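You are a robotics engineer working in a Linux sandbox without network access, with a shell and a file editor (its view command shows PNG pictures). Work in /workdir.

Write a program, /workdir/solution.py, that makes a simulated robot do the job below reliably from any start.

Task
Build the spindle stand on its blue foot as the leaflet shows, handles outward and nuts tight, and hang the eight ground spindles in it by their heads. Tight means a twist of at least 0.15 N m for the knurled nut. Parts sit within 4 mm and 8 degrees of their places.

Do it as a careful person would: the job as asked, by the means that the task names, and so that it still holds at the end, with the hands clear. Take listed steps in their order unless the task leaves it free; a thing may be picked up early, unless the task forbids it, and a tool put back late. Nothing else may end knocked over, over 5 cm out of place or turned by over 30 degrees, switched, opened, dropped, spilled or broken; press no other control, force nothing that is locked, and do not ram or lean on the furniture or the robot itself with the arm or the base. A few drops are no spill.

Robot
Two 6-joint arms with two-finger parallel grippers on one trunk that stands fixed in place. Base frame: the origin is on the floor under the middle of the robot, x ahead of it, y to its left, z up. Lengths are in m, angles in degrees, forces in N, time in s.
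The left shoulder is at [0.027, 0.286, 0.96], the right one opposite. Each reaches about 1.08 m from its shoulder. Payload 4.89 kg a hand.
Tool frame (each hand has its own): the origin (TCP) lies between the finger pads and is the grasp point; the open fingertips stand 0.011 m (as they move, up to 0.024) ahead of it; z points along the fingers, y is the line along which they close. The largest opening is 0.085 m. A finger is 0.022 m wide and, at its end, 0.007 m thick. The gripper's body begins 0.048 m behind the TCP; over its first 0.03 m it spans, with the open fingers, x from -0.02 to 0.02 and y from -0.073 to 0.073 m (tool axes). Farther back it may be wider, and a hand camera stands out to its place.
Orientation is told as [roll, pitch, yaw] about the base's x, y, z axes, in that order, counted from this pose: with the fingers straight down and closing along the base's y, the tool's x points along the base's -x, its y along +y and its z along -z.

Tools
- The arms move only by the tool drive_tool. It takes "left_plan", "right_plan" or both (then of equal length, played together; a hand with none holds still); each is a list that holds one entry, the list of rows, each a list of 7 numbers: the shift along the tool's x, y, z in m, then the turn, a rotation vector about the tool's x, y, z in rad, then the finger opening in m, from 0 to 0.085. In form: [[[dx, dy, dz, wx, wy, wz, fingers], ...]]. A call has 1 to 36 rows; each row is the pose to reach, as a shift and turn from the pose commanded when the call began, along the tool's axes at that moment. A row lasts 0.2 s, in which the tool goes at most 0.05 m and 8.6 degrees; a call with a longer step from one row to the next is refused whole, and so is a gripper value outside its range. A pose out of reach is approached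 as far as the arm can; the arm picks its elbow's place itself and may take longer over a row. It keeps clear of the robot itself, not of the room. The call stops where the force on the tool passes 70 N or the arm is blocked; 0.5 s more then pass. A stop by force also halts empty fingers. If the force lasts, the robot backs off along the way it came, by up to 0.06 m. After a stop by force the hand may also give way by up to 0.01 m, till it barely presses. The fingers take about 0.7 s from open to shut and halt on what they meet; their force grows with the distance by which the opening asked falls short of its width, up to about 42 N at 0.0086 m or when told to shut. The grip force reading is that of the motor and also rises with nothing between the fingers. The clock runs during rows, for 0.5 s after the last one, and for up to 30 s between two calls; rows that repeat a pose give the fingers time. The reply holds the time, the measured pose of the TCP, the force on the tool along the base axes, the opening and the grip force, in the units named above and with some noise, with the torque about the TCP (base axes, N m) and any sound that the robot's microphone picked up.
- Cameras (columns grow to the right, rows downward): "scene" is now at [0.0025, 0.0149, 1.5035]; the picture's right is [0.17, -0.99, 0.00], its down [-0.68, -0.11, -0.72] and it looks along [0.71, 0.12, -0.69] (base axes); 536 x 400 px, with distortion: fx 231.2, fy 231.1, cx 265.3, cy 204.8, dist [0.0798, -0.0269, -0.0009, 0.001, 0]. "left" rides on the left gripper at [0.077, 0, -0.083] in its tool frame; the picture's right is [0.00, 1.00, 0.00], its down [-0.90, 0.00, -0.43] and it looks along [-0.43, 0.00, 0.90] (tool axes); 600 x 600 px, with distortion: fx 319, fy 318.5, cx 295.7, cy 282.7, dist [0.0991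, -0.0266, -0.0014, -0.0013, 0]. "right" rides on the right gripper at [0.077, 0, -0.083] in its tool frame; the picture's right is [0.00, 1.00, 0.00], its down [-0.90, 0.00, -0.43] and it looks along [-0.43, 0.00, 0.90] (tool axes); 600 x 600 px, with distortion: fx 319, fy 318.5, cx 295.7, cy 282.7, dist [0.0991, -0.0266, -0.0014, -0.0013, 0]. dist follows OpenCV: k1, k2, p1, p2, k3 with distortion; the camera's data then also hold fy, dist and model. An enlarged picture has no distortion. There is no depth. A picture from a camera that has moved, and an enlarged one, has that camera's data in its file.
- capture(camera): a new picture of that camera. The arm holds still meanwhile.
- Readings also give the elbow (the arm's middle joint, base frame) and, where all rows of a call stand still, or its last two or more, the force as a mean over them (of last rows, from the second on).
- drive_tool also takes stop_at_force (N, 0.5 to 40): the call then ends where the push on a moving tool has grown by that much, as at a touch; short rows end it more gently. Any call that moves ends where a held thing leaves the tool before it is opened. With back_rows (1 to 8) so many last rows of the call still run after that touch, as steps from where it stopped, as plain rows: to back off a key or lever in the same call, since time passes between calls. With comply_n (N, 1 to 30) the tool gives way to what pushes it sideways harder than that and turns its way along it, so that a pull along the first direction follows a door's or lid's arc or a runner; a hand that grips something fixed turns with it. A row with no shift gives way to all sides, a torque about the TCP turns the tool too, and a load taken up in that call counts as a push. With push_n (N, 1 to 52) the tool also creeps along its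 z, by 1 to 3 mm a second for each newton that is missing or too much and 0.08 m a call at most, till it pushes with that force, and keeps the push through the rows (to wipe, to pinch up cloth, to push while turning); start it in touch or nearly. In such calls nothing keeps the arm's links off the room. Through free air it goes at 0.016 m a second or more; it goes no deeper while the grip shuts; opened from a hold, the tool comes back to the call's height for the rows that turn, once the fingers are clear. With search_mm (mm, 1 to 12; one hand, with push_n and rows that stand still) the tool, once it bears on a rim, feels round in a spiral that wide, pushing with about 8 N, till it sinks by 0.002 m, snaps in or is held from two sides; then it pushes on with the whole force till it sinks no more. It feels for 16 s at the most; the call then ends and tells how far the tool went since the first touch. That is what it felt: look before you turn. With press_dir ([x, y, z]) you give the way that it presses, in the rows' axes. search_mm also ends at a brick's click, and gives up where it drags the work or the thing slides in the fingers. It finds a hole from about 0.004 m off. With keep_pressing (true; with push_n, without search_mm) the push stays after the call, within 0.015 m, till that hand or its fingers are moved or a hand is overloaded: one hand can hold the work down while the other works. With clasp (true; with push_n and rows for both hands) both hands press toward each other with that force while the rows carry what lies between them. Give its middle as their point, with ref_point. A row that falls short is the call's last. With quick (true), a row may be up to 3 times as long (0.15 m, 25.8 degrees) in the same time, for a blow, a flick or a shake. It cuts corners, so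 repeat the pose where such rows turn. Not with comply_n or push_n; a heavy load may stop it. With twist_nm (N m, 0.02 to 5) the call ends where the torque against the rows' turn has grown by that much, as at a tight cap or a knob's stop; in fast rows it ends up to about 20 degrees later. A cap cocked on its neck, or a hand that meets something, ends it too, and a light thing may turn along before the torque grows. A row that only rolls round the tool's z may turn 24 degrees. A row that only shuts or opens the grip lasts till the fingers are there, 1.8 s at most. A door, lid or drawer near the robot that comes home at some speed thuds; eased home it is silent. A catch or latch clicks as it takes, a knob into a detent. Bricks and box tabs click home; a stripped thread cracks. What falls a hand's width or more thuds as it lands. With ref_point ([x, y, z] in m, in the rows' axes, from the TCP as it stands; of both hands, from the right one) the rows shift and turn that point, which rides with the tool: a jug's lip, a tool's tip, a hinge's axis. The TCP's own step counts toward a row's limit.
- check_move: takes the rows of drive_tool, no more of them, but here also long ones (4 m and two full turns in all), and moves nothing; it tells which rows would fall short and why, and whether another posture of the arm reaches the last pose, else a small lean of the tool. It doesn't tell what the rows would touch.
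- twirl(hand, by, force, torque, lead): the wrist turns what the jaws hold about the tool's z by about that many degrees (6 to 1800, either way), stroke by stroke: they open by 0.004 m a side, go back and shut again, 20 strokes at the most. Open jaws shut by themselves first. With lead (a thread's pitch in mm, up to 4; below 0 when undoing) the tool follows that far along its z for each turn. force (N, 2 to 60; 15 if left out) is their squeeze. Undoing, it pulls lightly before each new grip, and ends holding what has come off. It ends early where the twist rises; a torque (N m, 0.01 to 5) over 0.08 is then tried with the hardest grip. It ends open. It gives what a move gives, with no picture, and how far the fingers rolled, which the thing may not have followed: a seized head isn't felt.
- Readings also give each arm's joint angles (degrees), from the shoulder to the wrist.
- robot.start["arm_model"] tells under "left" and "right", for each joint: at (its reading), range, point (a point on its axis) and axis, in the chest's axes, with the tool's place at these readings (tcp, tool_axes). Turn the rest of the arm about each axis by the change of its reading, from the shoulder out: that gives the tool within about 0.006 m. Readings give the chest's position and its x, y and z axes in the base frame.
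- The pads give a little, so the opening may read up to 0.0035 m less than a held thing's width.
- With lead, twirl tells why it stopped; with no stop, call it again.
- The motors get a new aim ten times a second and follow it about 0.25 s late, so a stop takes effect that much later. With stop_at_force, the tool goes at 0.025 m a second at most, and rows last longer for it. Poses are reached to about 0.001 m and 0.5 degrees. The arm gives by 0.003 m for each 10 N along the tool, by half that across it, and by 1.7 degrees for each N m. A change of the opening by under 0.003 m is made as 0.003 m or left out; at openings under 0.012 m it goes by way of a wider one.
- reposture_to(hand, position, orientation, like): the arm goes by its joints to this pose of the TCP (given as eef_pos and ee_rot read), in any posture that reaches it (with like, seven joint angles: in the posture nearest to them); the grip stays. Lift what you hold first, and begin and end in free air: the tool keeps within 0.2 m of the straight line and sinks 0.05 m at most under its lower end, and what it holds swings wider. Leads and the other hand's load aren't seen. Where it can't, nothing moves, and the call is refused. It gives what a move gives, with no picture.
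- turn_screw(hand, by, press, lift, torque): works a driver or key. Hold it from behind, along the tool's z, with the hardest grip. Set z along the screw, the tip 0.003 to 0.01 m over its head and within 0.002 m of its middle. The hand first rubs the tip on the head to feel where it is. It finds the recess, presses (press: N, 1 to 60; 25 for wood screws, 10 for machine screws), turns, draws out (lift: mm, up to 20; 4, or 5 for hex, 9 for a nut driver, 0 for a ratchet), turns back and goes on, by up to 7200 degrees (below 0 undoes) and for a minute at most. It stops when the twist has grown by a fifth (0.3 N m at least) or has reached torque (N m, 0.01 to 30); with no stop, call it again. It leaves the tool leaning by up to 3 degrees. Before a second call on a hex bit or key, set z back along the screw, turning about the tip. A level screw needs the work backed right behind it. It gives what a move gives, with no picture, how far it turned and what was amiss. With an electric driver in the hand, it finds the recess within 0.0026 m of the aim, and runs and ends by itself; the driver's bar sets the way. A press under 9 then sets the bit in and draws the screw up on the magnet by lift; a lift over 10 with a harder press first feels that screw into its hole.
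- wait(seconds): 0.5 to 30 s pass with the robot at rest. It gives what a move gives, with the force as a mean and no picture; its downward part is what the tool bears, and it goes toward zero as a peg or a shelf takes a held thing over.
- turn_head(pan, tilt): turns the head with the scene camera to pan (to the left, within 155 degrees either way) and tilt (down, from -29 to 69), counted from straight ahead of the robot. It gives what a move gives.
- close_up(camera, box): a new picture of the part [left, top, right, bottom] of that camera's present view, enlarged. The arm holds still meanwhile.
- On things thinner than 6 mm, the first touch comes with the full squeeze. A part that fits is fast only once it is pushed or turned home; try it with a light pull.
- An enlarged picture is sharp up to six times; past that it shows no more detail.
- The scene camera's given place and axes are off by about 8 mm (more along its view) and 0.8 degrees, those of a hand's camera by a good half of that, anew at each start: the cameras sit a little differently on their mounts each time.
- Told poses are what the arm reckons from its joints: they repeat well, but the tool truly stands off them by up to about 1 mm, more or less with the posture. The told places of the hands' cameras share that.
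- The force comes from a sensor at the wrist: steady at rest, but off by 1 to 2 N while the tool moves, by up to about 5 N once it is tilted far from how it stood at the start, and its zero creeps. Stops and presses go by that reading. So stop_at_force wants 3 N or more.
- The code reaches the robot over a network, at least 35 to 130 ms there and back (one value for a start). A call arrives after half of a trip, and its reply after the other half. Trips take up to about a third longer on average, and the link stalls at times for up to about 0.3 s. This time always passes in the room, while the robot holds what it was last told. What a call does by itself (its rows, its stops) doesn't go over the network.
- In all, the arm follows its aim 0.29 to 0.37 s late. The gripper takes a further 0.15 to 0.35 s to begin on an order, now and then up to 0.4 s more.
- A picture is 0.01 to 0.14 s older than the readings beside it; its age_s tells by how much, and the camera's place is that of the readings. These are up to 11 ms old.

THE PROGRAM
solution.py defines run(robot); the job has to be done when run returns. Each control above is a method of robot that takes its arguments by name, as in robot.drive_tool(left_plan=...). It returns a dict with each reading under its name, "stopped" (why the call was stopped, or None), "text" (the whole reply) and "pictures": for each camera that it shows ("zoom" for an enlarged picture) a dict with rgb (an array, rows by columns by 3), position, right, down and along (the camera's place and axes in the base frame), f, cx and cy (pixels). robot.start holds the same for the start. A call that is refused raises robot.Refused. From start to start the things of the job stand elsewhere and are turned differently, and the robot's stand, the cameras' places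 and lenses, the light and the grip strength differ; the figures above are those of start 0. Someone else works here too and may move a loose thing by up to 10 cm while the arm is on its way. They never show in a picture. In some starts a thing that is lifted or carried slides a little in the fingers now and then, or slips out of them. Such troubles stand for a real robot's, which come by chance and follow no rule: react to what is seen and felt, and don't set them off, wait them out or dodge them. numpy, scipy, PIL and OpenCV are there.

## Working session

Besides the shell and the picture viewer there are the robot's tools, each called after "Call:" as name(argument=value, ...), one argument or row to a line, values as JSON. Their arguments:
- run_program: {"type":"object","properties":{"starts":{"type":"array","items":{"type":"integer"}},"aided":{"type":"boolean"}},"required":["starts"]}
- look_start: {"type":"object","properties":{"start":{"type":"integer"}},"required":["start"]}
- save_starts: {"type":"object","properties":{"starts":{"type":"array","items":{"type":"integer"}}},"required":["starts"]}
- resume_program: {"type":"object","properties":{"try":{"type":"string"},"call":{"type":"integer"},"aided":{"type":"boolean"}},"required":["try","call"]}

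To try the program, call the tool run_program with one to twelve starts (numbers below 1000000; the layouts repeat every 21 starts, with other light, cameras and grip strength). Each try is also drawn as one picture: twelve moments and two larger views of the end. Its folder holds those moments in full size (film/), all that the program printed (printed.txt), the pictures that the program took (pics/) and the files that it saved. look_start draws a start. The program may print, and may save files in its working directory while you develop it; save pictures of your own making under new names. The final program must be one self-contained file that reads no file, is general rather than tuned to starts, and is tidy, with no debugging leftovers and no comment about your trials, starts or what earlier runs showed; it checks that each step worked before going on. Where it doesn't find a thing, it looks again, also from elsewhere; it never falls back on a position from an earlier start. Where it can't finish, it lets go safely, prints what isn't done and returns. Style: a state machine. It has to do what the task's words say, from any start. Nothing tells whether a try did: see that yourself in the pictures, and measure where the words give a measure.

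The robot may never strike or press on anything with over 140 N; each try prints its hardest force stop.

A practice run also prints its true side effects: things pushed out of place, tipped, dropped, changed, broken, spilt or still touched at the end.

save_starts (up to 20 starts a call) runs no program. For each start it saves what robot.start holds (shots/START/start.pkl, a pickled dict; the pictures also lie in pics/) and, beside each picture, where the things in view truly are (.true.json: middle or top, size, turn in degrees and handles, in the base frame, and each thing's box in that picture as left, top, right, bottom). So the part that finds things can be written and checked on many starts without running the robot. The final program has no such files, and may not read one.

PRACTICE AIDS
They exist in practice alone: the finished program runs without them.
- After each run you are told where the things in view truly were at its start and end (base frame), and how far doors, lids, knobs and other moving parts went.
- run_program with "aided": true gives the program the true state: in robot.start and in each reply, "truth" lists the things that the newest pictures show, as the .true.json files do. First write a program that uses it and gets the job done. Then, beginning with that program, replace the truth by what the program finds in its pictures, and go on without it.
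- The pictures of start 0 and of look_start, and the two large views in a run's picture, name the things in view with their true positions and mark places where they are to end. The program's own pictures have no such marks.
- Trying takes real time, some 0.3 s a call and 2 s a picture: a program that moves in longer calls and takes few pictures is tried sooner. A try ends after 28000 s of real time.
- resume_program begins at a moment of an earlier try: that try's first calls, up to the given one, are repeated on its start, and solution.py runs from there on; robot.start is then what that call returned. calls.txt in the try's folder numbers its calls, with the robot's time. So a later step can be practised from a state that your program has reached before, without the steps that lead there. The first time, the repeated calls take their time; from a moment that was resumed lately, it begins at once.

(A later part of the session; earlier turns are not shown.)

```bash
cd /workdir && cat src/68_nuts.py
```

```text
# ---------------------------------------------------------------- step 5: the nuts

# A nut's frame lies in the middle of its knurl, z pointing away from the collar.
KNURL_RADIUS, KNURL_HALF, COLLAR_RADIUS, COLLAR_END = 0.011, 0.0055, 0.0078, 0.0105
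NUT_RIMS = np.array([(KNURL_HALF, 0.0103), (KNURL_HALF - 0.0006, KNURL_RADIUS), (0.0006 - KNURL_HALF, KNURL_RADIUS),
                     (0.0005 - COLLAR_END, COLLAR_RADIUS), (-COLLAR_END, 0.0073)])
NUT_WIDTH, NUT_OPENING = 2 * KNURL_RADIUS, 0.03
NUT_UNDER_TOOL = fingertip_lead(NUT_WIDTH) - KNURL_HALF + 0.0005
SNUG, TIGHT, FIRM = 0.1, 0.17, 0.26


def nut_shape(eye):
    """The rims of a nut that show from the eye, and the sides of its knurl."""
    def arc(z, radius, count, least):
        rim = circle(z * Z, radius, count)
        return rim[rim.across @ unit(level(eye)) > least]

    parts = [rod_outline(eye, KNURL_RADIUS, -KNURL_HALF, KNURL_HALF, 3)]
    steep = abs(unit(eye)[2])
    if steep < 0.2:
        parts += [arc(KNURL_HALF, 0.0106, 32, 0), arc(-KNURL_HALF, 0.0106, 32, 0), arc(-COLLAR_END, 0.0075, 24, 0.3)]
    elif eye[2] > 0:
        parts += [arc(KNURL_HALF, 0.0106, 32, -2), arc(KNURL_HALF, 0.0037, 24, -2), arc(-0.005, KNURL_RADIUS, 32, 0.2)]
    else:
        parts += [arc(-COLLAR_END, 0.0075, 24, -2), arc(-COLLAR_END, 0.0037, 24, -2),
                  arc(-KNURL_HALF, 0.0106, 32, -0.6), arc(0.005, KNURL_RADIUS, 32, 0.2)]
    return joined(parts)


def nut_reach(axes, normals):
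    """How far a nut stands out from its middle along each normal, for each direction of its axis."""
    along = (axes @ normals.T)[..., None]
    return (along * NUT_RIMS[:, 0] + np.sqrt(np.maximum(1 - along ** 2, 0)) * NUT_RIMS[:, 1]).max(-1)


def brass_outline(view, near, radius):
    """The normals of planes through the camera that touch the brass thing near a place, or None."""
    scale, middle = view.pixels_per_metre(near), view.project(near)
    rows, columns = np.indices(view.clear.shape)
    away = np.hypot(columns - middle[0], rows - middle[1])
    mask = is_brass(view.smooth(0.0002 * scale)) & (away < radius * scale) & (view.clear > 0)
    size = max(int(0.0012 * scale), 2)
    mask = cv2.morphologyEx(mask.astype(np.uint8), cv2.MORPH_OPEN, np.ones((size | 1,) * 2, np.uint8))
    labels = cv2.connectedComponents(mask)[1]
    counts = np.bincount(labels[(away < 0.012 * scale) & (labels > 0)], minlength=1)
    if counts.max() < (0.008 * scale) ** 2:
        return None
    hull = cv2.convexHull(np.argwhere(labels == counts.argmax())[:, ::-1].astype(np.float32))[:, 0]
    rays, sight = unit(view.ray(hull)), unit(near - view.pose.p)
    flat = rays / (rays @ sight)[:, None] - sight
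    first = unit(np.cross(sight, view.pose.R[:, 0]))
    outward = np.array([about(sight, angle) @ first for angle in range(0, 360, 12)])
    return unit(outward - (flat @ outward.T).max(0)[:, None] * sight)


def nut_guesses(views, near):
    """Some unlike poses of a nut whose outline fits the brass in the pictures, the best first."""
    count = 2000
    height = 1 - (2 * np.arange(count) + 1) / count
    turn = np.arange(count) * np.pi * (3 - np.sqrt(5))
    axes = np.c_[np.sqrt(1 - height ** 2)[:, None] * np.c_[np.cos(turn), np.sin(turn)], height]
    for radius in (0.024, 0.016):
        outlines = [(view, brass_outline(view, near, radius)) for view in views]
        outlines = [(view, normals) for view, normals in outlines if normals is not None]
        if len(outlines) < 2:
            return []
        normals = np.vstack([normals for _, normals in outlines])
        aims = np.concatenate([normals @ view.pose.p for view, normals in outlines]) - nut_reach(axes, normals)
        weights = np.ones_like(aims)
        for _ in range(6):
            middles = np.linalg.solve(np.einsum("kn,ni,nj->kij", weights, normals, normals),
                                      ((weights * aims) @ normals)[..., None])[..., 0]
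            misses = middles @ normals.T - aims
            weights = 1 / (1 + (misses / 0.0004) ** 2)
        misfits = np.minimum(np.abs(misses), 0.001).mean(1)
        near = middles[misfits.argmin()]
    guesses = []
    for _ in range(6):
        best = misfits.argmin()
        guesses.append((Pose(middles[best], rotation(swing(Z, axes[best]))), misfits[best]))
        misfits[axes @ axes[best] > 0.88] = np.inf
    return guesses


def face_marks(view, nut):
    """The share of the nut's face that is not plain in a picture, as it should be."""
    eye = nut.inverse()(view.pose.p)
    if abs(unit(eye)[2]) < 0.35:
        return 0.0
    z, radii = (KNURL_HALF, np.arange(0.0048, 0.0097, 0.0004)) if eye[2] > 0 else (-COLLAR_END, (0.0048, 0.0055, 0.0062))
    pixels = view.project(nut(np.array([circle(z * Z, radius, 24).points for radius in radii])))
    brightness = np.log(sample(view.smooth(1), pixels).mean(-1) + 8)
    return float((np.ptp(brightness, axis=0) > 0.2).mean())


def fit_nut(views, near):
    """The pose of the nut near a place, and how well the pictures bear it out."""
    best = (None, 0.0)
    for guess, misfit in nut_guesses(views, near):
        nut = refine(views, nut_shape, guess, leeway(0.001, 0.001, 0.001, 6, 6), (0.0012, 0.0007))
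        marks = np.mean([face_marks(view, nut) for view in views])
        score = agreement(views, nut_shape, nut, 0.0004) - 500 * misfit - 0.3 * marks
        note("    nut guess", guess.R[:, 2], round(misfit * 1e3, 2), "->", nut.R[:, 2], round(marks, 2), round(score, 2))
        if score > best[1]:
            best = (nut, score)
    return best


def brass_spots(bench, view, centre, half):
    """The places on the bench at which a picture shows a nut-sized patch of brass."""
    plan = Plan(at_height(centre, bench.top + 0.018), half, 0.002)
    brass = (plan.votes([bench.without_stand(view)], is_brass) > 0).astype(np.float32)
    filled, spots = cv2.GaussianBlur(brass, (0, 0), 3), []
    off_table = np.abs(plan.points[..., 0] - bench.rack.p[0]) > 0.22
    filled[off_table | (cv2.dilate(cv2.blur(brass, (25, 25)), np.ones((15, 15))) > 0.6)] = 0
    while filled.max() > 0.4 and len(spots) < 8:
        spots.append(plan.points.reshape(-1, 3)[filled.argmax()])
        filled[np.linalg.norm(plan.points - spots[-1], axis=-1) < 0.019] = 0
    return spots


def survey_nuts(bench):
    """Look for the loose nuts: on and round the rack, then farther off."""
    missing = len(CORNERS) - len(bench.nuts_on)
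    bench.loose_nuts = []
    for arm, target in ((bench.right, bench.rack([-0.06, 0, 0])), (bench.right, bench.rack([0.05, -0.15, 0])),
                        (bench.left, bench.stand([0, -0.08, -FOOT_HEIGHT]))):
        for view in bench.views(bench.call_up(arm), target, 0.33):
            if arm is bench.right:
                bench.follow_rack(view)
            for spot in brass_spots(bench, view, target, 0.3):
                if all(norm(level(spot - nut.p)) > 0.018 for nut in bench.loose_nuts):
                    bench.loose_nuts.append(Pose(spot))
            note("nuts", [nut.p for nut in bench.loose_nuts])
            if len(bench.loose_nuts) >= missing:
                return
        if bench.loose_nuts:
            return
    raise Setback("no nut was found")


def measure_nut(bench, arm, near):
    """The pose of the nut near a place, from enlarged pictures taken from three sides."""
    views = []
    for lean, turn in ((30, 45), (0, 0), (30, -45), (15, 90), (15, -90)):
        if bench.vantage(arm, near, 0.17, lean, turn) is None:
            continue
        bench.visit(arm, near, 0.17, lean=lean, turn=turn)
        views.append(bench.without_stand(arm.look_at([near], 50)))
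        nut, score = fit_nut(views, near) if len(views) > 2 else (None, 0.0)
        if score > 0.5:
            note("nut", nut.p, nut.R[:, 2], nut.tilt, score)
            return nut
    raise Setback("the nut could not be made out")


def standing_flat(bench, arm, nut):
    """The nut's pose on the left arm's reckoning if it stands upright on a level place, else None."""
    height = nut.p[2] - COLLAR_END - arm.top
    support = min((0.0, BOARD_HEIGHT, BOARD_HEIGHT + BLOCK_HEIGHT), key=lambda level: abs(level - height))
    if nut.tilt < 8 and abs(support - height) < 0.003:
        return Pose(at_height(nut.p, bench.top + support + COLLAR_END))
    return None


def screwing_grasp(bench, nut):
    """The left hand's grasp from straight above on an upright nut, or None if there is no room or reach."""
    arm, place = bench.left, nut.p + NUT_UNDER_TOOL * Z
    turns = np.arange(-90, 91, 15)
    grasps = [Pose(place, tool_axes(arm.bearing(place) + turn)) for turn in turns]
    gaps = room(grasps, NUT_OPENING, among_nuts(bench, arm))
    best = (np.minimum(gaps, 0.005) - 1e-5 * np.abs(turns)).argmax()
    return grasps[best] if gaps[best] > 0.002 and bench.allows(arm, grasps[best], grasps[best].shifted(0.06 * Z)) else None


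def nut_grasps(bench, arm, nut):
    """The grasps on a nut for which there is room, each as a pose, the width gripped and a cost."""
    axis = nut.R[:, 2]
    first = unit(np.cross(axis, Z)) if 5 < nut.tilt < 175 else unit(np.cross(axis, X))
    ways = [(about(axis, spin) @ first, nut.p, NUT_WIDTH) for spin in range(0, 360, 15)]
    ways += [(side * axis, nut([0, 0, (KNURL_HALF - COLLAR_END) / 2]), KNURL_HALF + COLLAR_END) for side in (-1, 1)]
    grasps, things = [], among_nuts(bench, arm)
    for across, middle, width in ways:
        poses, costs = [], []
        for lean, bite, aside in product(range(-40, 41, 10), (0.001, 0.0035, 0.006), (0, -0.004, 0.004)):
            ahead = about(across, lean) @ unit(across[2] * across - Z)
            if abs(across[2]) < 0.6 and ahead[2] < -0.7 and (bite > 0.003 or abs(ahead @ axis) > 0.7):
                axes = np.column_stack([np.cross(across, ahead), across, ahead])
                poses.append(Pose(middle + axes @ [aside, 0, bite - fingertip_lead(width)], axes))
                costs.append((1 + ahead[2]) + 40 * (0.006 - bite) + 20 * abs(aside))
        if poses:
            gaps = room(poses, width + NUT_OPENING - NUT_WIDTH, things)
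            grasps += [(pose, width, cost + cramp(gap)) for pose, cost, gap in zip(poses, costs, gaps) if gap > 0.0008]
    return grasps


def landing_cost(before, after):
    """How bad it is to let a nut go at a tilt, given the tilt at which it lay; None where it may fall any way."""
    if after < 26:
        return (after / 22) ** 2
    if 80 < after < 108:
        return (3 if before > 115 else 8) + ((after - 92) / 14) ** 2
    return 12 if after > 160 else None


def set_down_pose(bench, arm, held, width, lean):
    """Where the hand, at a lean, can set its nut down on the rack for the left hand to take; or None."""
    axis = tool_axes(0, lean, 180) @ held.R[:, 2]
    low = nut_reach(axis[None], -Z[None])[0, 0]
    rack, things = Pose(at_height(bench.rack.p, arm.top + BOARD_HEIGHT), bench.rack.R), among_nuts(bench, arm)
    spots = [rack([x, y, 0]) for y in (0.06, 0.112, 0.0, -0.06) for x in (-0.046, -0.078)]
    if axis[2] > 0.8:
        spots += [rack([0, y, BLOCK_HEIGHT]) for y in (0.06, 0.0, -0.06)]
    choices = []
    for spot in spots:
        upright = Pose(at_height(spot, spot[2] - arm.top + bench.top + COLLAR_END))
        if any(norm(level(spot - nut.p)) < 0.036 for nut in bench.loose_nuts):
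            continue
        if axis[2] > 0.8 and screwing_grasp(bench, upright) is None:
            continue
        axes = [tool_axes(rack.yaw + head, lean, 180) for head in range(0, 360, 15)]
        poses = [Pose(spot + (low + 0.001) * Z - R @ held.p, R) for R in axes]
        gaps = room(poses, width + NUT_OPENING - NUT_WIDTH, things)
        choices += [(cramp(gap) + 0.01 * len(choices) / 24, pose) for gap, pose in zip(gaps, poses) if gap > 0.001]
    for _, pose in sorted(choices, key=lambda choice: choice[0]):
        if bench.allows(arm, pose, pose.shifted(0.05 * Z)):
            return pose
    return None


def plan_turning(bench, arm, nut):
    """The grasp and the setting down that bring a nut nearest to standing upright."""
    plans = []
    for grasp, width, cost in nut_grasps(bench, arm, nut):
        held = grasp.inverse() @ nut
        for lean in range(-40, 81, 5):
            landing = landing_cost(nut.tilt, angle_between(tool_axes(0, lean, 180) @ held.R[:, 2], Z))
            if landing is not None:
                plans.append((cost + landing + (lean / 70) ** 2, grasp, width, held, lean))
    reached, placed = {}, {}
    for cost, grasp, width, held, lean in sorted(plans, key=lambda plan: plan[0]):
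        if id(grasp) not in reached:
            reached[id(grasp)] = bench.allows(arm, grasp, grasp.shifted(-0.03 * grasp.R[:, 2]), grasp.shifted(0.05 * Z))
        kind = (lean, *np.round(np.r_[held.p * 1000, held.R[:, 2] * 10]))
        if reached[id(grasp)] and kind not in placed and len(placed) < 150:
            placed[kind] = set_down_pose(bench, arm, held, width, lean)
            if placed[kind] is not None:
                note("plan", round(cost, 2), "pick", grasp.R[:, 2], width, held.p * 1e3, "place lean", lean, placed[kind].R[:, 2], bench.rack.inverse()((placed[kind] @ held).p), (placed[kind] @ held).tilt, len(placed))
                return grasp, width, placed[kind]
    raise Setback("there is no way to take hold of the nut")


def turn_nut(bench, arm, nut):
    """Take a nut and set it down nearer to upright, within the left hand's reach; returns where."""
    grasp, width, place = plan_turning(bench, arm, nut)
    opening = width + NUT_OPENING - NUT_WIDTH
    bench.go(arm, grasp.shifted(-0.03 * grasp.R[:, 2]), opening)
    seen = sight(arm.look_at([nut.p], 50), nut_shape, nut, unit(nut.p - arm.pose(CAMERA)), "nut")
    take(arm, grasp.shifted(seen.p - nut.p), 0.03, width, slack=0.003)
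    held = arm.pose.inverse() @ seen
    arm.shift(0.04 * Z, step=0.01)
    bench.go(arm, place.shifted(0.03 * Z))
    check_hold(arm, width, "nut")
    arm.settle(place.shifted(0.005 * Z), held.p, within=0.001)
    arm.shift(-0.009 * Z, step=0.002, stop_at_force=4)
    note("set down", (arm.pose.p - place.p) * 1e3, arm.force)
    spot = (arm.pose @ held).p
    arm.grip(opening + 0.002)
    arm.shift(0.035 * unit(Z - arm.pose.R[:, 2]), step=0.01)
    return spot


def fetch_nut(bench, nut):
    """Take an upright nut from above with the left hand; returns its pose in the hand."""
    arm, grasp = bench.left, screwing_grasp(bench, nut)
    bench.go(arm, grasp.shifted(0.03 * Z), NUT_OPENING)
    seen = sight(arm.look_at([nut.p], 50), nut_shape, nut, Z, "nut")
    take(arm, grasp.shifted(seen.p - nut.p), 0.03, NUT_WIDTH)
    held = arm.pose.inverse() @ Pose(seen.p, arm.pose.R @ FINGERS_DOWN)
    arm.shift(0.03 * Z, step=0.01)
    return held


def nut_seat(stand, corner):
    """The pose of a nut that is screwed home."""
    return stand @ Pose(CORNERS[corner] + (HANDLE_TOP + COLLAR_END) * Z)


def nut_on_stud(view, seat):
    """How high over its seat a picture shows a nut on the stud, or None."""
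    fits = [follow([view], nut_shape, seat.shifted(height * Z), 0, 0, leeway(0.0005, 0.0005, 0.002))
            for height in np.arange(0, 0.0121, 0.003)]
    nut, share = max(fits, key=lambda fit: fit[1])
    note("nut on stud", (nut.p - seat.p) * 1e3, share)
    return nut.p[2] - seat.p[2] if share > 0.6 else None


def set_nut(bench, held, corner):
    """Lower the nut in the hand onto a stud, and keep hold of it."""
    arm = bench.left

    def seat():
        return nut_seat(bench.stand, corner).p

    def hand_over(height):
        return Pose(seat() + height * Z, about(Z, arm.bearing(seat()))) @ held.inverse()

    stud = STUD_TIP - HANDLE_TOP
    bench.go(arm, hand_over(stud + 0.015))
    for _ in range(4):
        check_hold(arm, NUT_WIDTH, "nut")
        bench.follow_plate(arm.look())
        nut = arm.pose @ held
        nut, share = follow([arm.look_at([nut.p], 50)], nut_shape, nut, 0, 0, leeway(0.001, 0.0005))
        note("nut in hand", (nut.p - (arm.pose @ held).p) * 1e3, share)
        held = arm.pose.inverse() @ nut
        arm.settle(hand_over(stud + 0.002), held.p, within=0.0003)
        arm.shift(-(stud + 0.002) * Z, step=0.003, stop_at_force=5)
        note("on stud", ((arm.pose @ held).p - seat()) * 1e3, arm.force)
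        if ((arm.pose @ held).p - seat())[2] < stud - 0.005:
            return
        arm.move(hand_over(stud + 0.015), step=0.01)
    raise Setback("the nut would not go over the stud")


def regrip_nut(bench, corner):
    """Take hold of a nut that is on its stud already; returns how high over its seat it is."""
    arm, seat = bench.left, nut_seat(bench.stand, corner)
    grasp = Pose(seat.p + NUT_UNDER_TOOL * Z, tool_axes(arm.bearing(seat.p)))
    bench.go(arm, grasp.shifted(0.04 * Z), NUT_OPENING)
    bench.follow_plate(arm.look())
    moved = nut_seat(bench.stand, corner)
    height = nut_on_stud(arm.look_at([moved.p], 50), moved)
    if height is None:
        raise Setback("there is no nut on the stud")
    take(arm, grasp.shifted(moved.p - seat.p + height * Z), 0.025, NUT_WIDTH)
    return height


def run_down(arm):
    """Twirl the nut in the hand down its stud until the twist rises, and rise from it."""
    for _ in range(3):
        stopped = arm.link.call("twirl", hand=arm.side, by=1800, force=25, torque=SNUG, lead=1)["stopped"]
        note("twirled", arm.link.readings["fingers rolled"], stopped)
        if stopped:
            break
    arm.opening = arm.width
    arm.shift(0.04 * Z)


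def pull_tight(arm):
    """Twist the nut in the hand in slow strokes, firmly unless the fingers slip; returns whether it is tight."""
    start = arm.pose
    stroke = [start @ Pose(np.zeros(3), about(Z, 1.5 * (row + 1))) for row in range(MOST_ROWS)]
    for torque in (FIRM, FIRM, TIGHT, TIGHT, TIGHT):
        stopped = arm.play(stroke, twist_nm=torque)
        note("pulled", torque, bool(stopped), turn_between(start, arm.pose))
        if stopped and "torque grew" in stopped:
            return True
        arm.grip(NUT_OPENING)
        arm.move(start)
        arm.grip(0)
    return False


def tighten_nut(bench, corner):
    """Screw a nut down its stud until it is tight."""
    arm = bench.left
    if not holds(arm, NUT_WIDTH):
        regrip_nut(bench, corner)
    for _ in range(3):
        run_down(arm)
        if regrip_nut(bench, corner) < 0.0025 and pull_tight(arm):
            arm.grip(NUT_OPENING)
            arm.shift(0.04 * Z)
            return
    raise Setback("the nut is not tight")
```

```bash
cd /workdir && cat src/20_view.py; cat dev/tail.py dev/off.py dev/inject.py dev/x2.py dev/drops.py dev/build.sh dev/all.py dev/quick.py
```

```text
# ---------------------------------------------------------------- pictures


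class View:
    """A picture with its camera's geometry; `mount` corrects its told pose and `gains` its colours."""

    def __init__(self, picture, mount=np.zeros(6), gains=1.0, tool=None, width=None):
        self.image = (picture["rgb"] * gains).astype(np.float32)
        axes = np.column_stack([picture[name] for name in ("right", "down", "along")])
        self.told = Pose(picture["position"], Rotation.from_matrix(axes).as_matrix())
        self.f, self.fy = picture["f"], picture.get("fy", picture["f"])
        self.cx, self.cy = picture["cx"], picture["cy"]
        self.dist = np.array(picture.get("dist", np.zeros(5)), float)
        self.tool, self.width = tool, width
        self.correct(mount)
        self.clear = np.ones(self.image.shape[:2], np.uint8)
        for piece in gripper_pieces(width) if tool else []:
            self.hide(tool(piece))

    def correct(self, mount, shift=0.0):
        self.pose = (self.told @ Pose(mount[:3], rotation(mount[3:]))).shifted(shift)

    def project(self, points):
        d = (np.asarray(points) - self.pose.p) @ self.pose.R
        depth = np.maximum(d[..., 2], 1e-3)
        x, y = d[..., 0] / depth, d[..., 1] / depth
        k1, k2, p1, p2, k3 = self.dist
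        r = np.minimum(x * x + y * y, 2.0)
        gain = 1 + r * (k1 + r * (k2 + r * k3))
        return np.stack([self.cx + self.f * (x * gain + 2 * p1 * x * y + p2 * (r + 2 * x * x)),
                         self.cy + self.fy * (y * gain + p1 * (r + 2 * y * y) + 2 * p2 * x * y)], -1)

    def ray(self, pixel):
        matrix = np.array([[self.f, 0, self.cx], [0, self.fy, self.cy], [0, 0, 1]])
        flat = cv2.undistortPointsIter(np.array(pixel, float).reshape(-1, 1, 2), matrix, self.dist,
                                       None, None, (3, 30, 1e-9)).reshape(-1, 2)
        return (np.c_[flat, np.ones(len(flat))] @ self.pose.R.T).reshape(np.shape(pixel)[:-1] + (3,))

    def at_height(self, pixel, z):
        ray = self.ray(pixel)
        return self.pose.p + ray * (z - self.pose.p[2]) / ray[..., 2:]

    def pixels_per_metre(self, point):
        return self.f / max((point - self.pose.p) @ self.pose.R[:, 2], 0.03)

    def hide(self, points):
        """Leave out the part of the picture that the convex body with these corners covers."""
        pixels = np.clip(self.project(points), -2e4, 2e4).astype(np.int32)
        cv2.fillConvexPoly(self.clear, cv2.convexHull(pixels), 0)

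    def shows(self, pixels):
        return sample(self.clear, pixels, cv2.INTER_NEAREST) > 0

    def smooth(self, sigma):
        return cv2.GaussianBlur(self.image, (0, 0), max(float(sigma), 0.6))


def gripper_pieces(width):
    """Corner points of convex pieces that enclose the gripper, in the tool's frame."""
    lead, half = fingertip_lead(width), width / 2

    def slab(outline, depth):
        return np.array([[x, y, z] for y, z in outline for x in (-depth, depth)])

    pieces = [slab([(y, z) for y in (-0.043, 0.043) for z in (-0.06, -0.085)], 0.033)]
    for side in (np.array([1, 1, 1]), np.array([1, -1, 1])):
        pad = [(half - 0.0003, lead + 0.001), (half + 0.009, lead + 0.001),
               (half - 0.0003, lead - 0.039), (half + 0.012, lead - 0.039)]
        back = [(half + 0.004, lead - 0.025), (half + 0.016, lead - 0.025), (half + 0.004, lead - 0.05),
                (half + 0.033, lead - 0.046), (half + 0.031, lead - 0.058)]
        link = [(half + 0.001, lead - 0.039), (half + 0.014, lead - 0.037), (0.005, -0.07), (0.02, -0.08)]
        knuckle = [(half + 0.03, lead - 0.044), (half + 0.01, lead - 0.05), (0.069, -0.07), (0.03, -0.085)]
        pieces += [slab(outline, depth) * side for outline, depth in
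                   ((pad, 0.012), (back, 0.012), (link, 0.021), (knuckle, 0.012))]
    return pieces


def sample(image, pixels, how=cv2.INTER_LINEAR):
    """The image's values at an array of pixels; 0 outside."""
    flat = np.reshape(pixels, (-1, 2)).astype(np.float32)
    padded = np.vstack([flat, np.zeros((-len(flat) % 1024, 2), np.float32)]).reshape(-1, 1024, 2)
    values = cv2.remap(image, padded, None, how, borderMode=cv2.BORDER_CONSTANT)
    return values.reshape((-1,) + image.shape[2:])[:len(flat)].reshape(np.shape(pixels)[:-1] + image.shape[2:])


# ---------------------------------------------------------------- fitting edges


class Edges:
    """Points on a part's edges, each with the edge's direction and a direction across it.

    `sign` is 1 where the picture grows brighter in the across direction, 0 where any change counts.
    """

    def __init__(self, points, along, across, sign=0):
        self.points = np.reshape(points, (-1, 3))
        self.along = np.broadcast_to(along, self.points.shape)
        self.across = np.broadcast_to(across, self.points.shape)
        self.sign = np.broadcast_to(sign, len(self.points))

    def __getitem__(self, keep):
        return Edges(self.points[keep], self.along[keep], self.across[keep], self.sign[keep])

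    def placed(self, pose):
        return Edges(pose(self.points), self.along @ pose.R.T, self.across @ pose.R.T, self.sign)


def joined(parts):
    return Edges(*(np.concatenate([getattr(part, name) for part in parts])
                   for name in ("points", "along", "across", "sign")))


def segment(a, b, across, count, sign=0):
    a, b = np.array(a, float), np.array(b, float)
    share = (np.arange(count)[:, None] + 1.0) / (count + 1)
    return Edges(a + (b - a) * share, unit(b - a), unit(across), sign)


def rectangle(centre, half_x, half_y, count, sign=0):
    sides = [(X * half_x, Y * half_y), (-X * half_x, Y * half_y), (Y * half_y, X * half_x), (-Y * half_y, X * half_x)]
    return joined([segment(centre + out - run, centre + out + run, out, count, sign) for out, run in sides])


def circle(centre, radius, count, sign=0):
    angles = np.arange(count) * 2 * np.pi / count
    out = np.c_[np.cos(angles), np.sin(angles), np.zeros(count)]
    return Edges(centre + radius * out, np.cross(Z, out), out, sign)


def rod_outline(eye, radius, low, high, count, centre=(0, 0, 0)):
    """The two sides of a cylinder along z, as seen from `eye`."""
    towards = level(eye - centre)
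    forward = min(radius / max(norm(towards), 1e-6), 0.9)
    sides = [forward * unit(towards) + side * np.sqrt(1 - forward ** 2) * np.cross(Z, unit(towards))
             for side in (-1, 1)]
    return joined([segment(centre + radius * out + low * Z, centre + radius * out + high * Z, out, count)
                   for out in sides])


def bar_outline(eye, half, low, high, count):
    """The two outer edges of a square bar along z, as seen from `eye`."""
    corners = half * np.array([[1, 1, 0], [1, -1, 0], [-1, 1, 0], [-1, -1, 0]])
    aside = np.cross(Z, unit(level(eye)))
    bearing = unit(corners - level(eye)) @ aside
    return joined([segment(corners[k] + low * Z, corners[k] + high * Z, out, count)
                   for k, out in ((bearing.argmax(), aside), (bearing.argmin(), -aside))])


def contrast(before, after, sign, brightness):
    """The change of colour across edges, as a share of the brightness there."""
    change = (after - before) / (brightness + 12.0)
    return np.where(sign == 0, np.sqrt((change ** 2).mean(-1)), change.mean(-1) * sign)


class Trace:
    """The edges that a picture shows within `reach` of the places where a model expects them."""

    def __init__(self, view, edges, reach, choices):
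        self.view = view
        self.pixels = view.project(edges.points)
        along = unit(view.project(edges.points + 1e-4 * edges.along) - self.pixels)
        self.normal = along[:, ::-1] * [-1, 1]
        outward = view.project(edges.points + 1e-4 * edges.across) - self.pixels
        self.normal *= np.where((outward * self.normal).sum(1) < 0, -1, 1)[:, None]
        self.scale = view.pixels_per_metre(edges.points.mean(0))
        span = max(reach * self.scale, 1.5)
        step = max(0.5, span / 14)
        offsets = step * np.arange(-np.ceil(span / step) - 5, np.ceil(span / step) + 6)
        across = self.pixels[:, None] + self.normal[:, None] * offsets[:, None]
        image = view.smooth(0.6 * step)
        profile = np.mean([sample(image, across + k * max(1, step) * along[:, None]) for k in range(-2, 3)], 0)
        profile = gaussian_filter1d(profile, 1.0, axis=1)
        strength = contrast(profile[:, 2:-6], profile[:, 6:-2], edges.sign[:, None], profile.mean((1, 2), keepdims=True))
        left, middle, right = strength[:, :-2], strength[:, 1:-1], strength[:, 2:]
        peak = (middle >= left) & (middle > right) & (middle > 0.03) & view.shows(across[:, 5:-5])
        peak &= middle > 0.25 * (middle * peak).max(1, keepdims=True)
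        fine = offsets[5:-5] + step * 0.5 * (left - right) / np.minimum(left - 2 * middle + right, -1e-9)
        best = np.argsort(-middle * peak, axis=1)[:, :choices]
        self.found = np.where(np.take_along_axis(peak, best, 1), np.take_along_axis(fine, best, 1), np.inf)
        self.visible = view.shows(across[:, [3, len(offsets) // 2, -4]]).sum(1) >= 2

    def misses(self, points):
        """For each model point, the distance (m) to the nearest edge found for it; inf for none."""
        moved = ((self.view.project(points) - self.pixels) * self.normal).sum(1)
        gaps = moved[:, None] - self.found
        return gaps[np.arange(len(gaps)), np.abs(gaps).argmin(1)] / self.scale


def robust_solve(misses, x, spread):
    """Least squares that shrugs off outliers; `spread` is how far each unknown may be from 0."""
    x, free = x.copy(), np.nonzero(spread)[0]
    for _ in range(5):
        r = misses(x)
        use = np.isfinite(r)
        if use.sum() < 6:
            break
        r = r[use]
        nudges = np.eye(len(x))[free] * spread * 1e-4
        J = np.clip(np.column_stack([(misses(x + nudge)[use] - r) / 1e-4 for nudge in nudges]), -1, 1)
        sigma = max(1.5 * np.median(np.abs(r)), 5e-5)
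        weight = 1 / (1 + (r / (2 * sigma)) ** 2) ** 2 / (3 * sigma) ** 2
        curvature = J.T @ (J * weight[:, None]) + np.eye(len(free))
        x[free] -= spread[free] * np.linalg.solve(curvature, J.T @ (weight * r) + x[free] / spread[free])
    return x


def leeway(x=0.0, y=0.0, z=0.0, roll=0.0, pitch=0.0, yaw=0.0):
    """How far a pose may be off, along and about its own axes."""
    return np.r_[x, y, z, np.radians([roll, pitch, yaw])]


def displaced(pose, x):
    return pose @ Pose(x[:3], rotation(x[3:6]))


def seen_from(view, shape, pose):
    return shape(pose.inverse()(view.pose.p))


def agreement(views, shape, pose, within=0.0005):
    """The share of a shape's visible edge points that the pictures bear out."""
    hits = total = count = 0
    for view in views:
        edges = seen_from(view, shape, pose).placed(pose)
        trace = Trace(view, edges, 2 * within, 3)
        near = np.abs(trace.misses(edges.points)) < max(within, 0.7 / trace.scale)
        hits, total, count = hits + (near & trace.visible).sum(), total + trace.visible.sum(), count + len(near)
    return hits / max(total, 0.3 * count)


def refine(views, shape, pose, spread, reaches=(0.002, 0.0012, 0.0008)):
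    """Fit a shape's edges to the pictures, starting from a pose that is off by about `spread`."""
    x = np.zeros(6)
    for stage, reach in enumerate(reaches):
        now = displaced(pose, x)
        models = [seen_from(view, shape, now) for view in views]
        traces = [Trace(view, model.placed(now), reach, 3 if stage else 1) for view, model in zip(views, models)]
        x = robust_solve(lambda x: np.concatenate([trace.misses(displaced(pose, x)(model.points))
                                                   for trace, model in zip(traces, models)]), x, spread)
    return displaced(pose, x)


def scan(views, shape, pose, reach, turn=0.0, depth=0.0, step=0.0015, axes=(X, Y, Z)):
    """The best place for a shape on a grid: shifted along two of its axes, turned about the third
    and moved by up to `depth` along the first view's line of sight."""
    def grid(limit, pitch):
        return np.arange(-round(limit / pitch), round(limit / pitch) + 1) * pitch

    first, second, third = (pose.R @ axis for axis in axes)
    runs = [grid(limit, step) for limit in np.broadcast_to(reach, 2)]
    shifts = (runs[0][:, None, None] * first + runs[1][None, :, None] * second).reshape(-1, 3)
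    models = [seen_from(view, shape, pose) for view in views]
    images = [view.smooth(0.45 * step * view.pixels_per_metre(pose.p)) for view in views]
    arm = max(np.linalg.norm(np.cross(models[0].points, axes[2]), axis=1).max(), step)
    best = (-1.0, pose)
    for angle, nearer in product(grid(np.radians(turn), step / arm), grid(depth, 3 * step)):
        trial, score = pose.turned(third * angle).shifted(nearer * unit(views[0].pose.p - pose.p)), 0.0
        for view, model, image in zip(views, models, images):
            edges = model.placed(trial)
            places = edges.points + shifts[:, None]
            before, after = (view.project(places + k * 0.7 * step * edges.across) for k in (-1, 1))
            a, b = sample(image, before), sample(image, after)
            strength = np.clip(contrast(a, b, edges.sign, (a + b).mean(-1, keepdims=True) / 2), 0, 0.35)
            score = score + np.where(view.shows(before) & view.shows(after), strength, 0.04).mean(1)
        if score.max() > best[0]:
            best = (score.max(), trial.shifted(shifts[score.argmax()]))
    return best[1]


# ---------------------------------------------------------------- colours and maps


def tints(rgb):
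    """Red and blue against green (logarithms), and the brightness."""
    rgb = rgb.astype(np.float32) + 4
    return np.log(rgb[..., 0] / rgb[..., 1]), np.log(rgb[..., 2] / rgb[..., 1]), rgb.mean(-1)


def is_blue(rgb):
    red, blue, _ = tints(rgb)
    return (red < -0.25) & (blue > 0.15)


def is_green(rgb):
    red, blue, _ = tints(rgb)
    return (red < -0.3) & (blue < -0.1)


def is_yellow(rgb):
    red, blue, _ = tints(rgb)
    return (blue < -0.5) & (blue + 1.2 * red < -0.36) & (red > -0.12)


def is_brass(rgb):
    red, blue, _ = tints(rgb)
    return (blue < -0.75) & (blue + 0.8 * red < -0.55)


def is_wood(rgb):
    red, blue, _ = tints(rgb)
    return (red > 0.11) & (red - blue > 0.45) & ~is_yellow(rgb)


class Plan:
    """A square piece of a level plane, seen from above; rows run along x and columns along y."""

    def __init__(self, centre, half, cell):
        self.cell = cell
        run = np.arange(-round(half / cell), round(half / cell) + 1) * cell
        self.points = centre + run[:, None, None] * X + run[None, :, None] * Y

    def colours(self, view):
        """The colour of each cell in a picture, and whether the picture shows that cell."""
        pixels = view.project(self.points)
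        middle = self.points[len(self.points) // 2, len(self.points) // 2]
        image = view.smooth(0.3 * self.cell * view.pixels_per_metre(middle))
        ahead = (self.points - view.pose.p) @ view.pose.R[:, 2] > 0.03
< truncated lines 319-381 >
...:
    out = []
    with open(f'/workdir/runs/{folder}/rec.pkl', 'rb') as f:
        while True:
            try: out.append(pickle.load(f))
            except EOFError: return out
def with_pics(folder, r):
    r = dict(r); r['pictures'] = {k: dict(p, rgb=cv2.imread(f'/workdir/runs/{folder}/' + p['rgb'])[:, :, ::-1].copy()) for k, p in r['pictures'].items()}
    return r
class Resumed:
    def __init__(s, robot, folder):
        s._r = robot; s.now = robot.start; s.start = with_pics(folder, records(folder)[0][3]); s.Refused = robot.Refused
    def __getattr__(s, n): return getattr(s._r, n)
def resumed(robot, folder, n):
    r = Resumed(robot, folder); rec = Recorder(r); rec.n = n; link = Link(rec); link.readings.update(r.now)
    return link
_rec = None
import builtins as _b
_LOG = None if os.getcwd() == '/workdir' else 'log.txt'
def print(*a, **k):
    if _LOG is None: return _b.print(*a)
    with open(_LOG, 'a') as f: _b.print(*a, file=f)
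    if a and isinstance(a[0], str) and (a[0].split(':')[0] in State.__members__ or a[0].startswith('Not done') or 'left the tool' in str(a[-1])): _b.print(f'#{_rec.n}', ' '.join(map(str, a))[:110])
def note(*a):
    print(f'#{_rec.n if _rec else 0}', *[round(x, 4) if isinstance(x, float) else x for x in a])
def begin(robot):
    global _rec
    _rec = Recorder(robot); return Bench(_rec)
def save(bench, name):
    d = {k: v for k, v in vars(bench).items() if k not in ('link', 'left', 'right')}
    enc = lambda v: ('P', v.p, v.R) if isinstance(v, Pose) else [enc(x) for x in v] if isinstance(v, list) else v
    d = {k: enc(v) for k, v in d.items()}
    pickle.dump((_rec.n, d, [(a.mount, a.gains, a.opening, a.top) for a in (bench.left, bench.right)]), open(f'state_{name}.pkl', 'wb'))
    print('SAVED', name, _rec.n)
def restore(robot, folder, name):
    global _rec
    n, d, arms = pickle.load(open(f'/workdir/runs/{folder}/state_{name}.pkl', 'rb'))
    r = Resumed(robot, folder); _rec = Recorder(r); _rec.n = n; b = Bench(_rec); b.link.readings.update(r.now)
    dec = lambda v: Pose(v[1], v[2]) if isinstance(v, tuple) and len(v) == 3 and isinstance(v[0], str) else [dec(x) for x in v] if isinstance(v, list) else v
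    for k, v in d.items():
        if k != 'top': setattr(b, k, dec(v))
    for a, s in zip((b.left, b.right), arms): a.mount, a.gains, a.opening, a.top = (*s, 0.74)[:4]
    return b
def _enc(v): return ('P', v.p, v.R) if isinstance(v, Pose) else ('S', v.name) if isinstance(v, State) else [_enc(x) for x in v] if isinstance(v, list) else v
def _dec(v):
    if isinstance(v, tuple) and len(v) and isinstance(v[0], str): return Pose(v[1], v[2]) if v[0] == 'P' else State[v[1]]
    return [_dec(x) for x in v] if isinstance(v, list) else v
_t0 = _time.time()
def checkpoint(job):
    b = job.bench
    d = dict(job={k: _enc(v) for k, v in vars(job).items() if k != 'bench'},
             bench={k: _enc(v) for k, v in vars(b).items() if k not in ('link', 'left', 'right')},
             arms=[(a.mount, a.gains, a.opening, a.top) for a in (b.left, b.right)])
    with open('states.pkl', 'ab') as f: pickle.dump((_rec.n, d), f)
    print(f"== #{_rec.n} {job.state.name} t={b.link.readings['clock']:.0f} real={_time.time()-_t0:.0f} cpu={_time.process_time():.0f}", flush=True)
def states(folder):
    out = []
    with open(f'/workdir/runs/{folder}/states.pkl', 'rb') as f:
        while True:
            try: out.append(pickle.load(f))
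            except EOFError: return out
def load_state(job, folder, n):
    d = [d for k, d in states(folder) if k <= n][-1]; b = job.bench
    for k, v in d['job'].items(): setattr(job, k, _dec(v))
    for k, v in d['bench'].items(): setattr(b, k, _dec(v))
    for a, s in zip((b.left, b.right), d['arms']): a.mount, a.gains, a.opening, a.top = s
def resume_job(robot, folder, n):
    global _rec
    r = Resumed(robot, folder); _rec = Recorder(r); _rec.n = n; b = Bench(_rec); b.link.readings.update(r.now)
    job = Job(b); load_state(job, folder, n); return job
"""offline helpers: exec the sources, load recorded views"""
import glob,sys,time
exec(''.join(open(f).read() for f in sorted(glob.glob('/workdir/src/*.py')))+open('/workdir/dev/tail.py').read())
_cache={}
def recs(folder):
    if folder not in _cache: _cache[folder]=records(folder)
    return _cache[folder]
def view(folder,n,mount=np.zeros(6),side=None):
    acc={}
    for k,name,kw,r in recs(folder):
        acc.update(r)
        if k==n and r.get('pictures'):
            side=side or kw.get('camera'); r=with_pics(folder,acc)
            pic=r['pictures'].get('zoom') or r['pictures'][side]
            if side=='scene': v=View(pic)
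            else:
                tool=Pose(r[side+'_eef_pos'],Rotation.from_euler('xyz',r[side+'_ee_rot'],degrees=True).as_matrix()@FINGERS_DOWN)
                v=View(pic,mount,1.0,tool,r[side+'_width'])
            v.reply=r; return v
def oldview(f,mount=np.zeros(6),side='left'):
    pic,r,_=pickle.load(open(f'/workdir/runs/{f}.pkl','rb'))
    tool=Pose(r[side+'_eef_pos'],Rotation.from_euler('xyz',r[side+'_ee_rot'],degrees=True).as_matrix()@FINGERS_DOWN)
    return View(pic,mount,1.0,tool,r[side+'_width'])
def draw(v,items=(),k=1,mask=False,gain=1.3,label=None):
    im=np.clip(v.image*gain,0,255).astype(np.uint8)
    if mask: im[cv2.morphologyEx(v.clear,cv2.MORPH_GRADIENT,np.ones((2,2),np.uint8))>0]=(0,255,255)
    im=cv2.resize(im,None,fx=k,fy=k,interpolation=cv2.INTER_CUBIC)
    for j,it in enumerate(items):
        P=seen_from(v,it[0],it[1]).placed(it[1]).points if isinstance(it,tuple) else np.reshape(it,(-1,3))
        for u in np.clip(v.project(P),-1e3,1e4): cv2.circle(im,(int(round(((u[0]+.5)*k-.5)*16)),int(round(((u[1]+.5)*k-.5)*16))),16,[(255,0,0),(0,255,0),(255,0,255)][j%3],-1,cv2.LINE_AA,4)
    im=np.ascontiguousarray(im[::-1,::-1])
    if label: cv2.putText(im,str(label),(4,16),0,0.5,(255,255,255),1)
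    return im
def show(ims,nc=3,S=None):
    S=S or max(max(i.shape[:2]) for i in ims); a=[]
    for im in ims:
        if im.ndim==2: im=np.dstack([im]*3)
        im=np.clip(im,0,255).astype(np.uint8); k=S/max(im.shape[:2])
        if k!=1: im=cv2.resize(im,None,fx=k,fy=k,interpolation=cv2.INTER_AREA if k<1 else cv2.INTER_CUBIC)
        c=np.zeros((S,S,3),np.uint8); c[:im.shape[0],:im.shape[1]]=im[:S,:S]; a.append(c)
    while len(a)%nc: a.append(np.zeros((S,S,3),np.uint8))
    cv2.imwrite('/workdir/pics/m.png',np.vstack([np.hstack(a[i:i+nc]) for i in range(0,len(a),nc)])[:,:,::-1])
M0=np.r_[np.array([-2.8112,3.3612,-6.7835])/1000,np.radians([0.3903,0.1759,0.4389])]
def crop(v,items,point,half=30,k=6,gain=1.5):
    im=draw(v,items,k=k,gain=gain); u=v.project(point); x,y=(im.shape[1]-u[0]*k,im.shape[0]-u[1]*k)
    return im[max(0,int(y-half*k)):int(y+half*k),max(0,int(x-half*k)):int(x+half*k)]
def calls(folder,a,b,side='left'):
    for k,name,kw,r in recs(folder):
        if a<=k<=b:
            pl=[len(v[0]) for n,v in kw.items() if n.endswith('_plan')]
            sd=[n[:-5] for n in kw if n.endswith('_plan')]; sd=sd[0] if sd else side
            o={n:v for n,v in kw.items() if not n.endswith('_plan')}
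            print(k,name,sd if pl else '',pl or '',o or '',*([r['clock'],r[sd+'_eef_pos'],r[sd+'_ee_rot'],'F',r[sd+'_force'],'w',r[sd+'_width'],r[sd+'_joint angles']] if sd+'_eef_pos' in r else []),extra(r)[:160] if name!='close_up' else '')
def truths(folder,a,b,word=''):
    for k,name,kw,r in recs(folder):
        if a<=k<=b and r.get('truth') and r.get('pictures'):
            print(k,[(t['name'].split()[-1],t['centre'],t['yaw'],t['tilt']) for t in r['truth'] if word in t['name']])
class FakeRobot:
    Refused=Exception
    def __init__(s,folder): s.start=with_pics(folder,recs(folder)[0][3])
def job_at(folder,n):
    b=Bench(FakeRobot(folder)); job=Job(b); load_state(job,folder,n)
    for k,name,kw,r in recs(folder):
        if k<=n and name!='refused': b.link.readings.update({a:v for a,v in r.items() if a!='pictures'})
    return job
def seen(folder,n):
    """the view of call n with the calibration known then"""
    b=job_at(folder,n).bench; side=[kw['camera'] for k,name,kw,r in recs(folder) if k==n and 'camera' in kw][0]; a=getattr(b,side)
    v=view(folder,n,a.mount); v.image*=a.gains; return v
# ---- injected drops (development only)
START = int(os.getcwd().split('start')[-1]) if 'start' in os.getcwd() else 0
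INJ = dict(side=None, rows=0)
_drive = Arm.drive
def inj_drive(self, poses, origin=None, **options):
    moving = any(norm(p.p - self.pose.p) > 0.002 for p in poses)
    if INJ['side'] == self.side and self.opening == 0 and self.width > 0.004 and moving:
        if INJ['rows'] < len(poses) or 'stop_at_force' in options:
            k = min(INJ['rows'], len(poses) - 1) if 'stop_at_force' not in options else 0
            INJ['side'] = None
            use = poses[:k + 2] if 'stop_at_force' not in options else [self.pose] * 2
            use = use + use[-1:] * 2
            plan = self.plan(use, origin or self.pose)
            for row in plan[self.side + '_plan'][0][k:]: row[6] = min(self.width + 0.022, 0.085)
            self.link.call('drive_tool', **plan)
            note('INJECTED', self.side, self.pose.p)
            self.opening = min(self.width, 0.085)
            self.link.call('wait', seconds=1.5)
            self.load = NO_LOAD
            raise Setback('injected drop')
        INJ['rows'] -= len(poses)
    return _drive(self, poses, origin, **options)
Arm.drive = inj_drive
def step(job):
    checkpoint(job)
    try: job.state = getattr(job, job.state.name.lower())()
    except Setback as e:
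        print(f'{job.state.name}: {e}'); job.state = job.after_setback()
def until(job, *states):
    while job.state not in states + (State.END,): step(job)
def survey(job, kind, known):
    b = job.bench
    for a in (b.left, b.right): b.clear(a)
    checkpoint(job); note('SURVEY', kind)
    found = {}
    def collect():
        for t in b.link.readings.get('truth') or []:
            if kind in t['name'] and all(norm(np.array(t['centre']) - k) > 0.004 for k in known): found[tuple(np.round(t['centre'], 2))] = t
    plan = [(b.right, b.rack([0.03, 0.03, 0]), 0.36), (b.left, at_height(b.stand.p, b.top), 0.38)] if kind in ('leg', 'spindle') else [(b.left, at_height(b.stand([-0.25, 0.08, 0]), b.top), 0.4)]
    for a, target, d in plan:
        for v in b.views(b.call_up(a), target, d): collect(); note('  wide', a.side)
    for t in list(found.values()):
        c = np.array(t['centre']); known.append(c)
        if kind == 'leg' and t['tilt'] < 2 or kind == 'spindle' and any(norm((b.rack @ s)(0.07 * Z) - c) < 0.006 for s in SPINDLE_SLOTS): continue
        note('DROPPED', t)
        a = b.left if c[1] > b.rack.p[1] + 0.17 else b.right
        if c[2] > 0.7:
            for v in b.views(b.call_up(a), c, 0.25 if kind != 'plate' else 0.3): note('  close', a.side)
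def undo_test(bench, corner):
    _tighten(bench, corner); a = bench.left
    def nut():
        a.look(); return [t['yaw'] for t in bench.link.readings['truth'] if 'nut' in t['name'] and norm(level(np.array(t['centre']) - a.pose.p)) < 0.02]
    regrip_nut(bench, corner); out = [nut()]
    for tw in (0.13, 0.15, 0.17):
        p = a.pose; s = a.play([p @ Pose([0, 0, 0], about(Z, -1.5 * k)) for k in range(1, 21)], twist_nm=tw)
        out.append((tw, bool(s), round(turn_between(p, a.pose), 1))); a.grip(NUT_OPENING); out.append(nut()); a.grip(0)
    note('UNDO', out); a.grip(NUT_OPENING); a.shift(0.04 * Z)
_tighten = tighten_nut
def run(robot):
    b = begin(robot); job = Job(b); rng = np.random.default_rng(START)
    group = {50: 'D', 45: 'D', 1: 'A', 2: 'A', 3: 'A', 5: 'A', 6: 'B', 7: 'B', 8: 'C', 9: 'C', 10: 'C', 11: 'C'}[START]
    known = [np.array(t['centre']) for t in robot.start['truth']]
    def rows(lift, total): return int(rng.integers(1, lift + 3) if rng.random() < 0.35 else rng.integers(lift + 3, total))
    def attempt(kind, side, n, *states, late=None):
        if late is None: INJ.update(side=side, rows=n)
        note('ARMED', kind, side, n)
        try:
            for s in states:
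                if s is late: INJ.update(side=side, rows=n)
                job.state = s; checkpoint(job); getattr(job, s.name.lower())()
        except Setback as e:
            note('setback', e)
        INJ['side'] = None
        try: survey(job, kind, known)
        except Setback as e: note('survey failed', e)
    if group == 'D':
        globals()['tighten_nut'] = undo_test
        while len(b.nuts_tight) < 3 and job.state is not State.END: step(job)
        return
    until(job, State.FETCH_LEG)
    if group == 'A':
        for i in range(4):
            job.legs_found = i > 0 and bool(b.standing_legs)
            attempt('leg', 'left', rows(5, 26), State.FETCH_LEG, State.SEAT_LEG)
    else:
        until(job, State.FETCH_PLATE)
    if group in 'AB':
        globals()['follow'] = (lambda f: lambda views, shape, *a: (lambda r: (r[0], 1.0) if 'foot_with' in shape.__qualname__ else r)(f(views, shape, *a)))(follow)
        for i in range(2):
            attempt('plate', 'left', rows(16, 36), State.FETCH_PLATE, State.SEAT_PLATE)
            if INJ['rows'] > 18: break
        b.plate_on = True
    else:
        until(job, State.FETCH_HANDLE)
    for i in range(2):
        attempt('handle', 'left', rows(4, 26), State.FETCH_HANDLE, State.SEAT_HANDLE)
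    if group == 'C':
        for i in range(6):
            if rng.random() < 0.55: attempt('spindle', 'right', rows(5, 22), State.FETCH_SPINDLE, State.PASS_SPINDLE)
            else: attempt('spindle', 'left', int(rng.integers(1, 22)), State.FETCH_SPINDLE, State.PASS_SPINDLE, State.HANG_SPINDLE, late=State.HANG_SPINDLE)
import re,ast,glob
def drops(run='028'):
    out=[]
    for f in sorted(glob.glob(f'/workdir/runs/{run}_start*/log.txt')):
        folder=f.split('/')[-2]; wide=[]; cur=None; inj=None
        for l in open(f):
            m=re.match(r'#(\d+) (.*)',l)
            if not m: continue
            n,t=int(m[1]),m[2]
            if t.startswith('ARMED'): inj=None
            elif t.startswith('INJECTED'): inj=t[9:]
            elif t.startswith('SURVEY'): wide=[]; kind=t.split()[1]
            elif t.startswith('  wide'): wide.append(n)
            elif t.startswith('DROPPED'): cur=dict(folder=folder,kind=kind,wide=list(wide),close=[],truth=ast.literal_eval(t[8:]),inj=inj); out.append(cur)
            elif t.startswith('  close'): cur['close'].append(n)
    return out
#!/bin/bash
cd /workdir; cat src/*.py dev/tail.py "$@" > solution.py; python3 -m py_compile solution.py
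def run(robot):
    Job(begin(robot)).run()
def quick_tighten(bench, corner):
    arm = bench.left
    bench.link.call("twirl", hand="left", by=200, force=15, torque=TIGHT, lead=1)
    arm.opening = arm.width
    arm.shift(0.04 * Z)
def run(robot):
    globals()['tighten_nut'] = quick_tighten
    real = nut_on_stud
    globals()['nut_on_stud'] = lambda view, seat: None if real(view, seat) is None else 0.0
    Job(begin(robot)).run()
```

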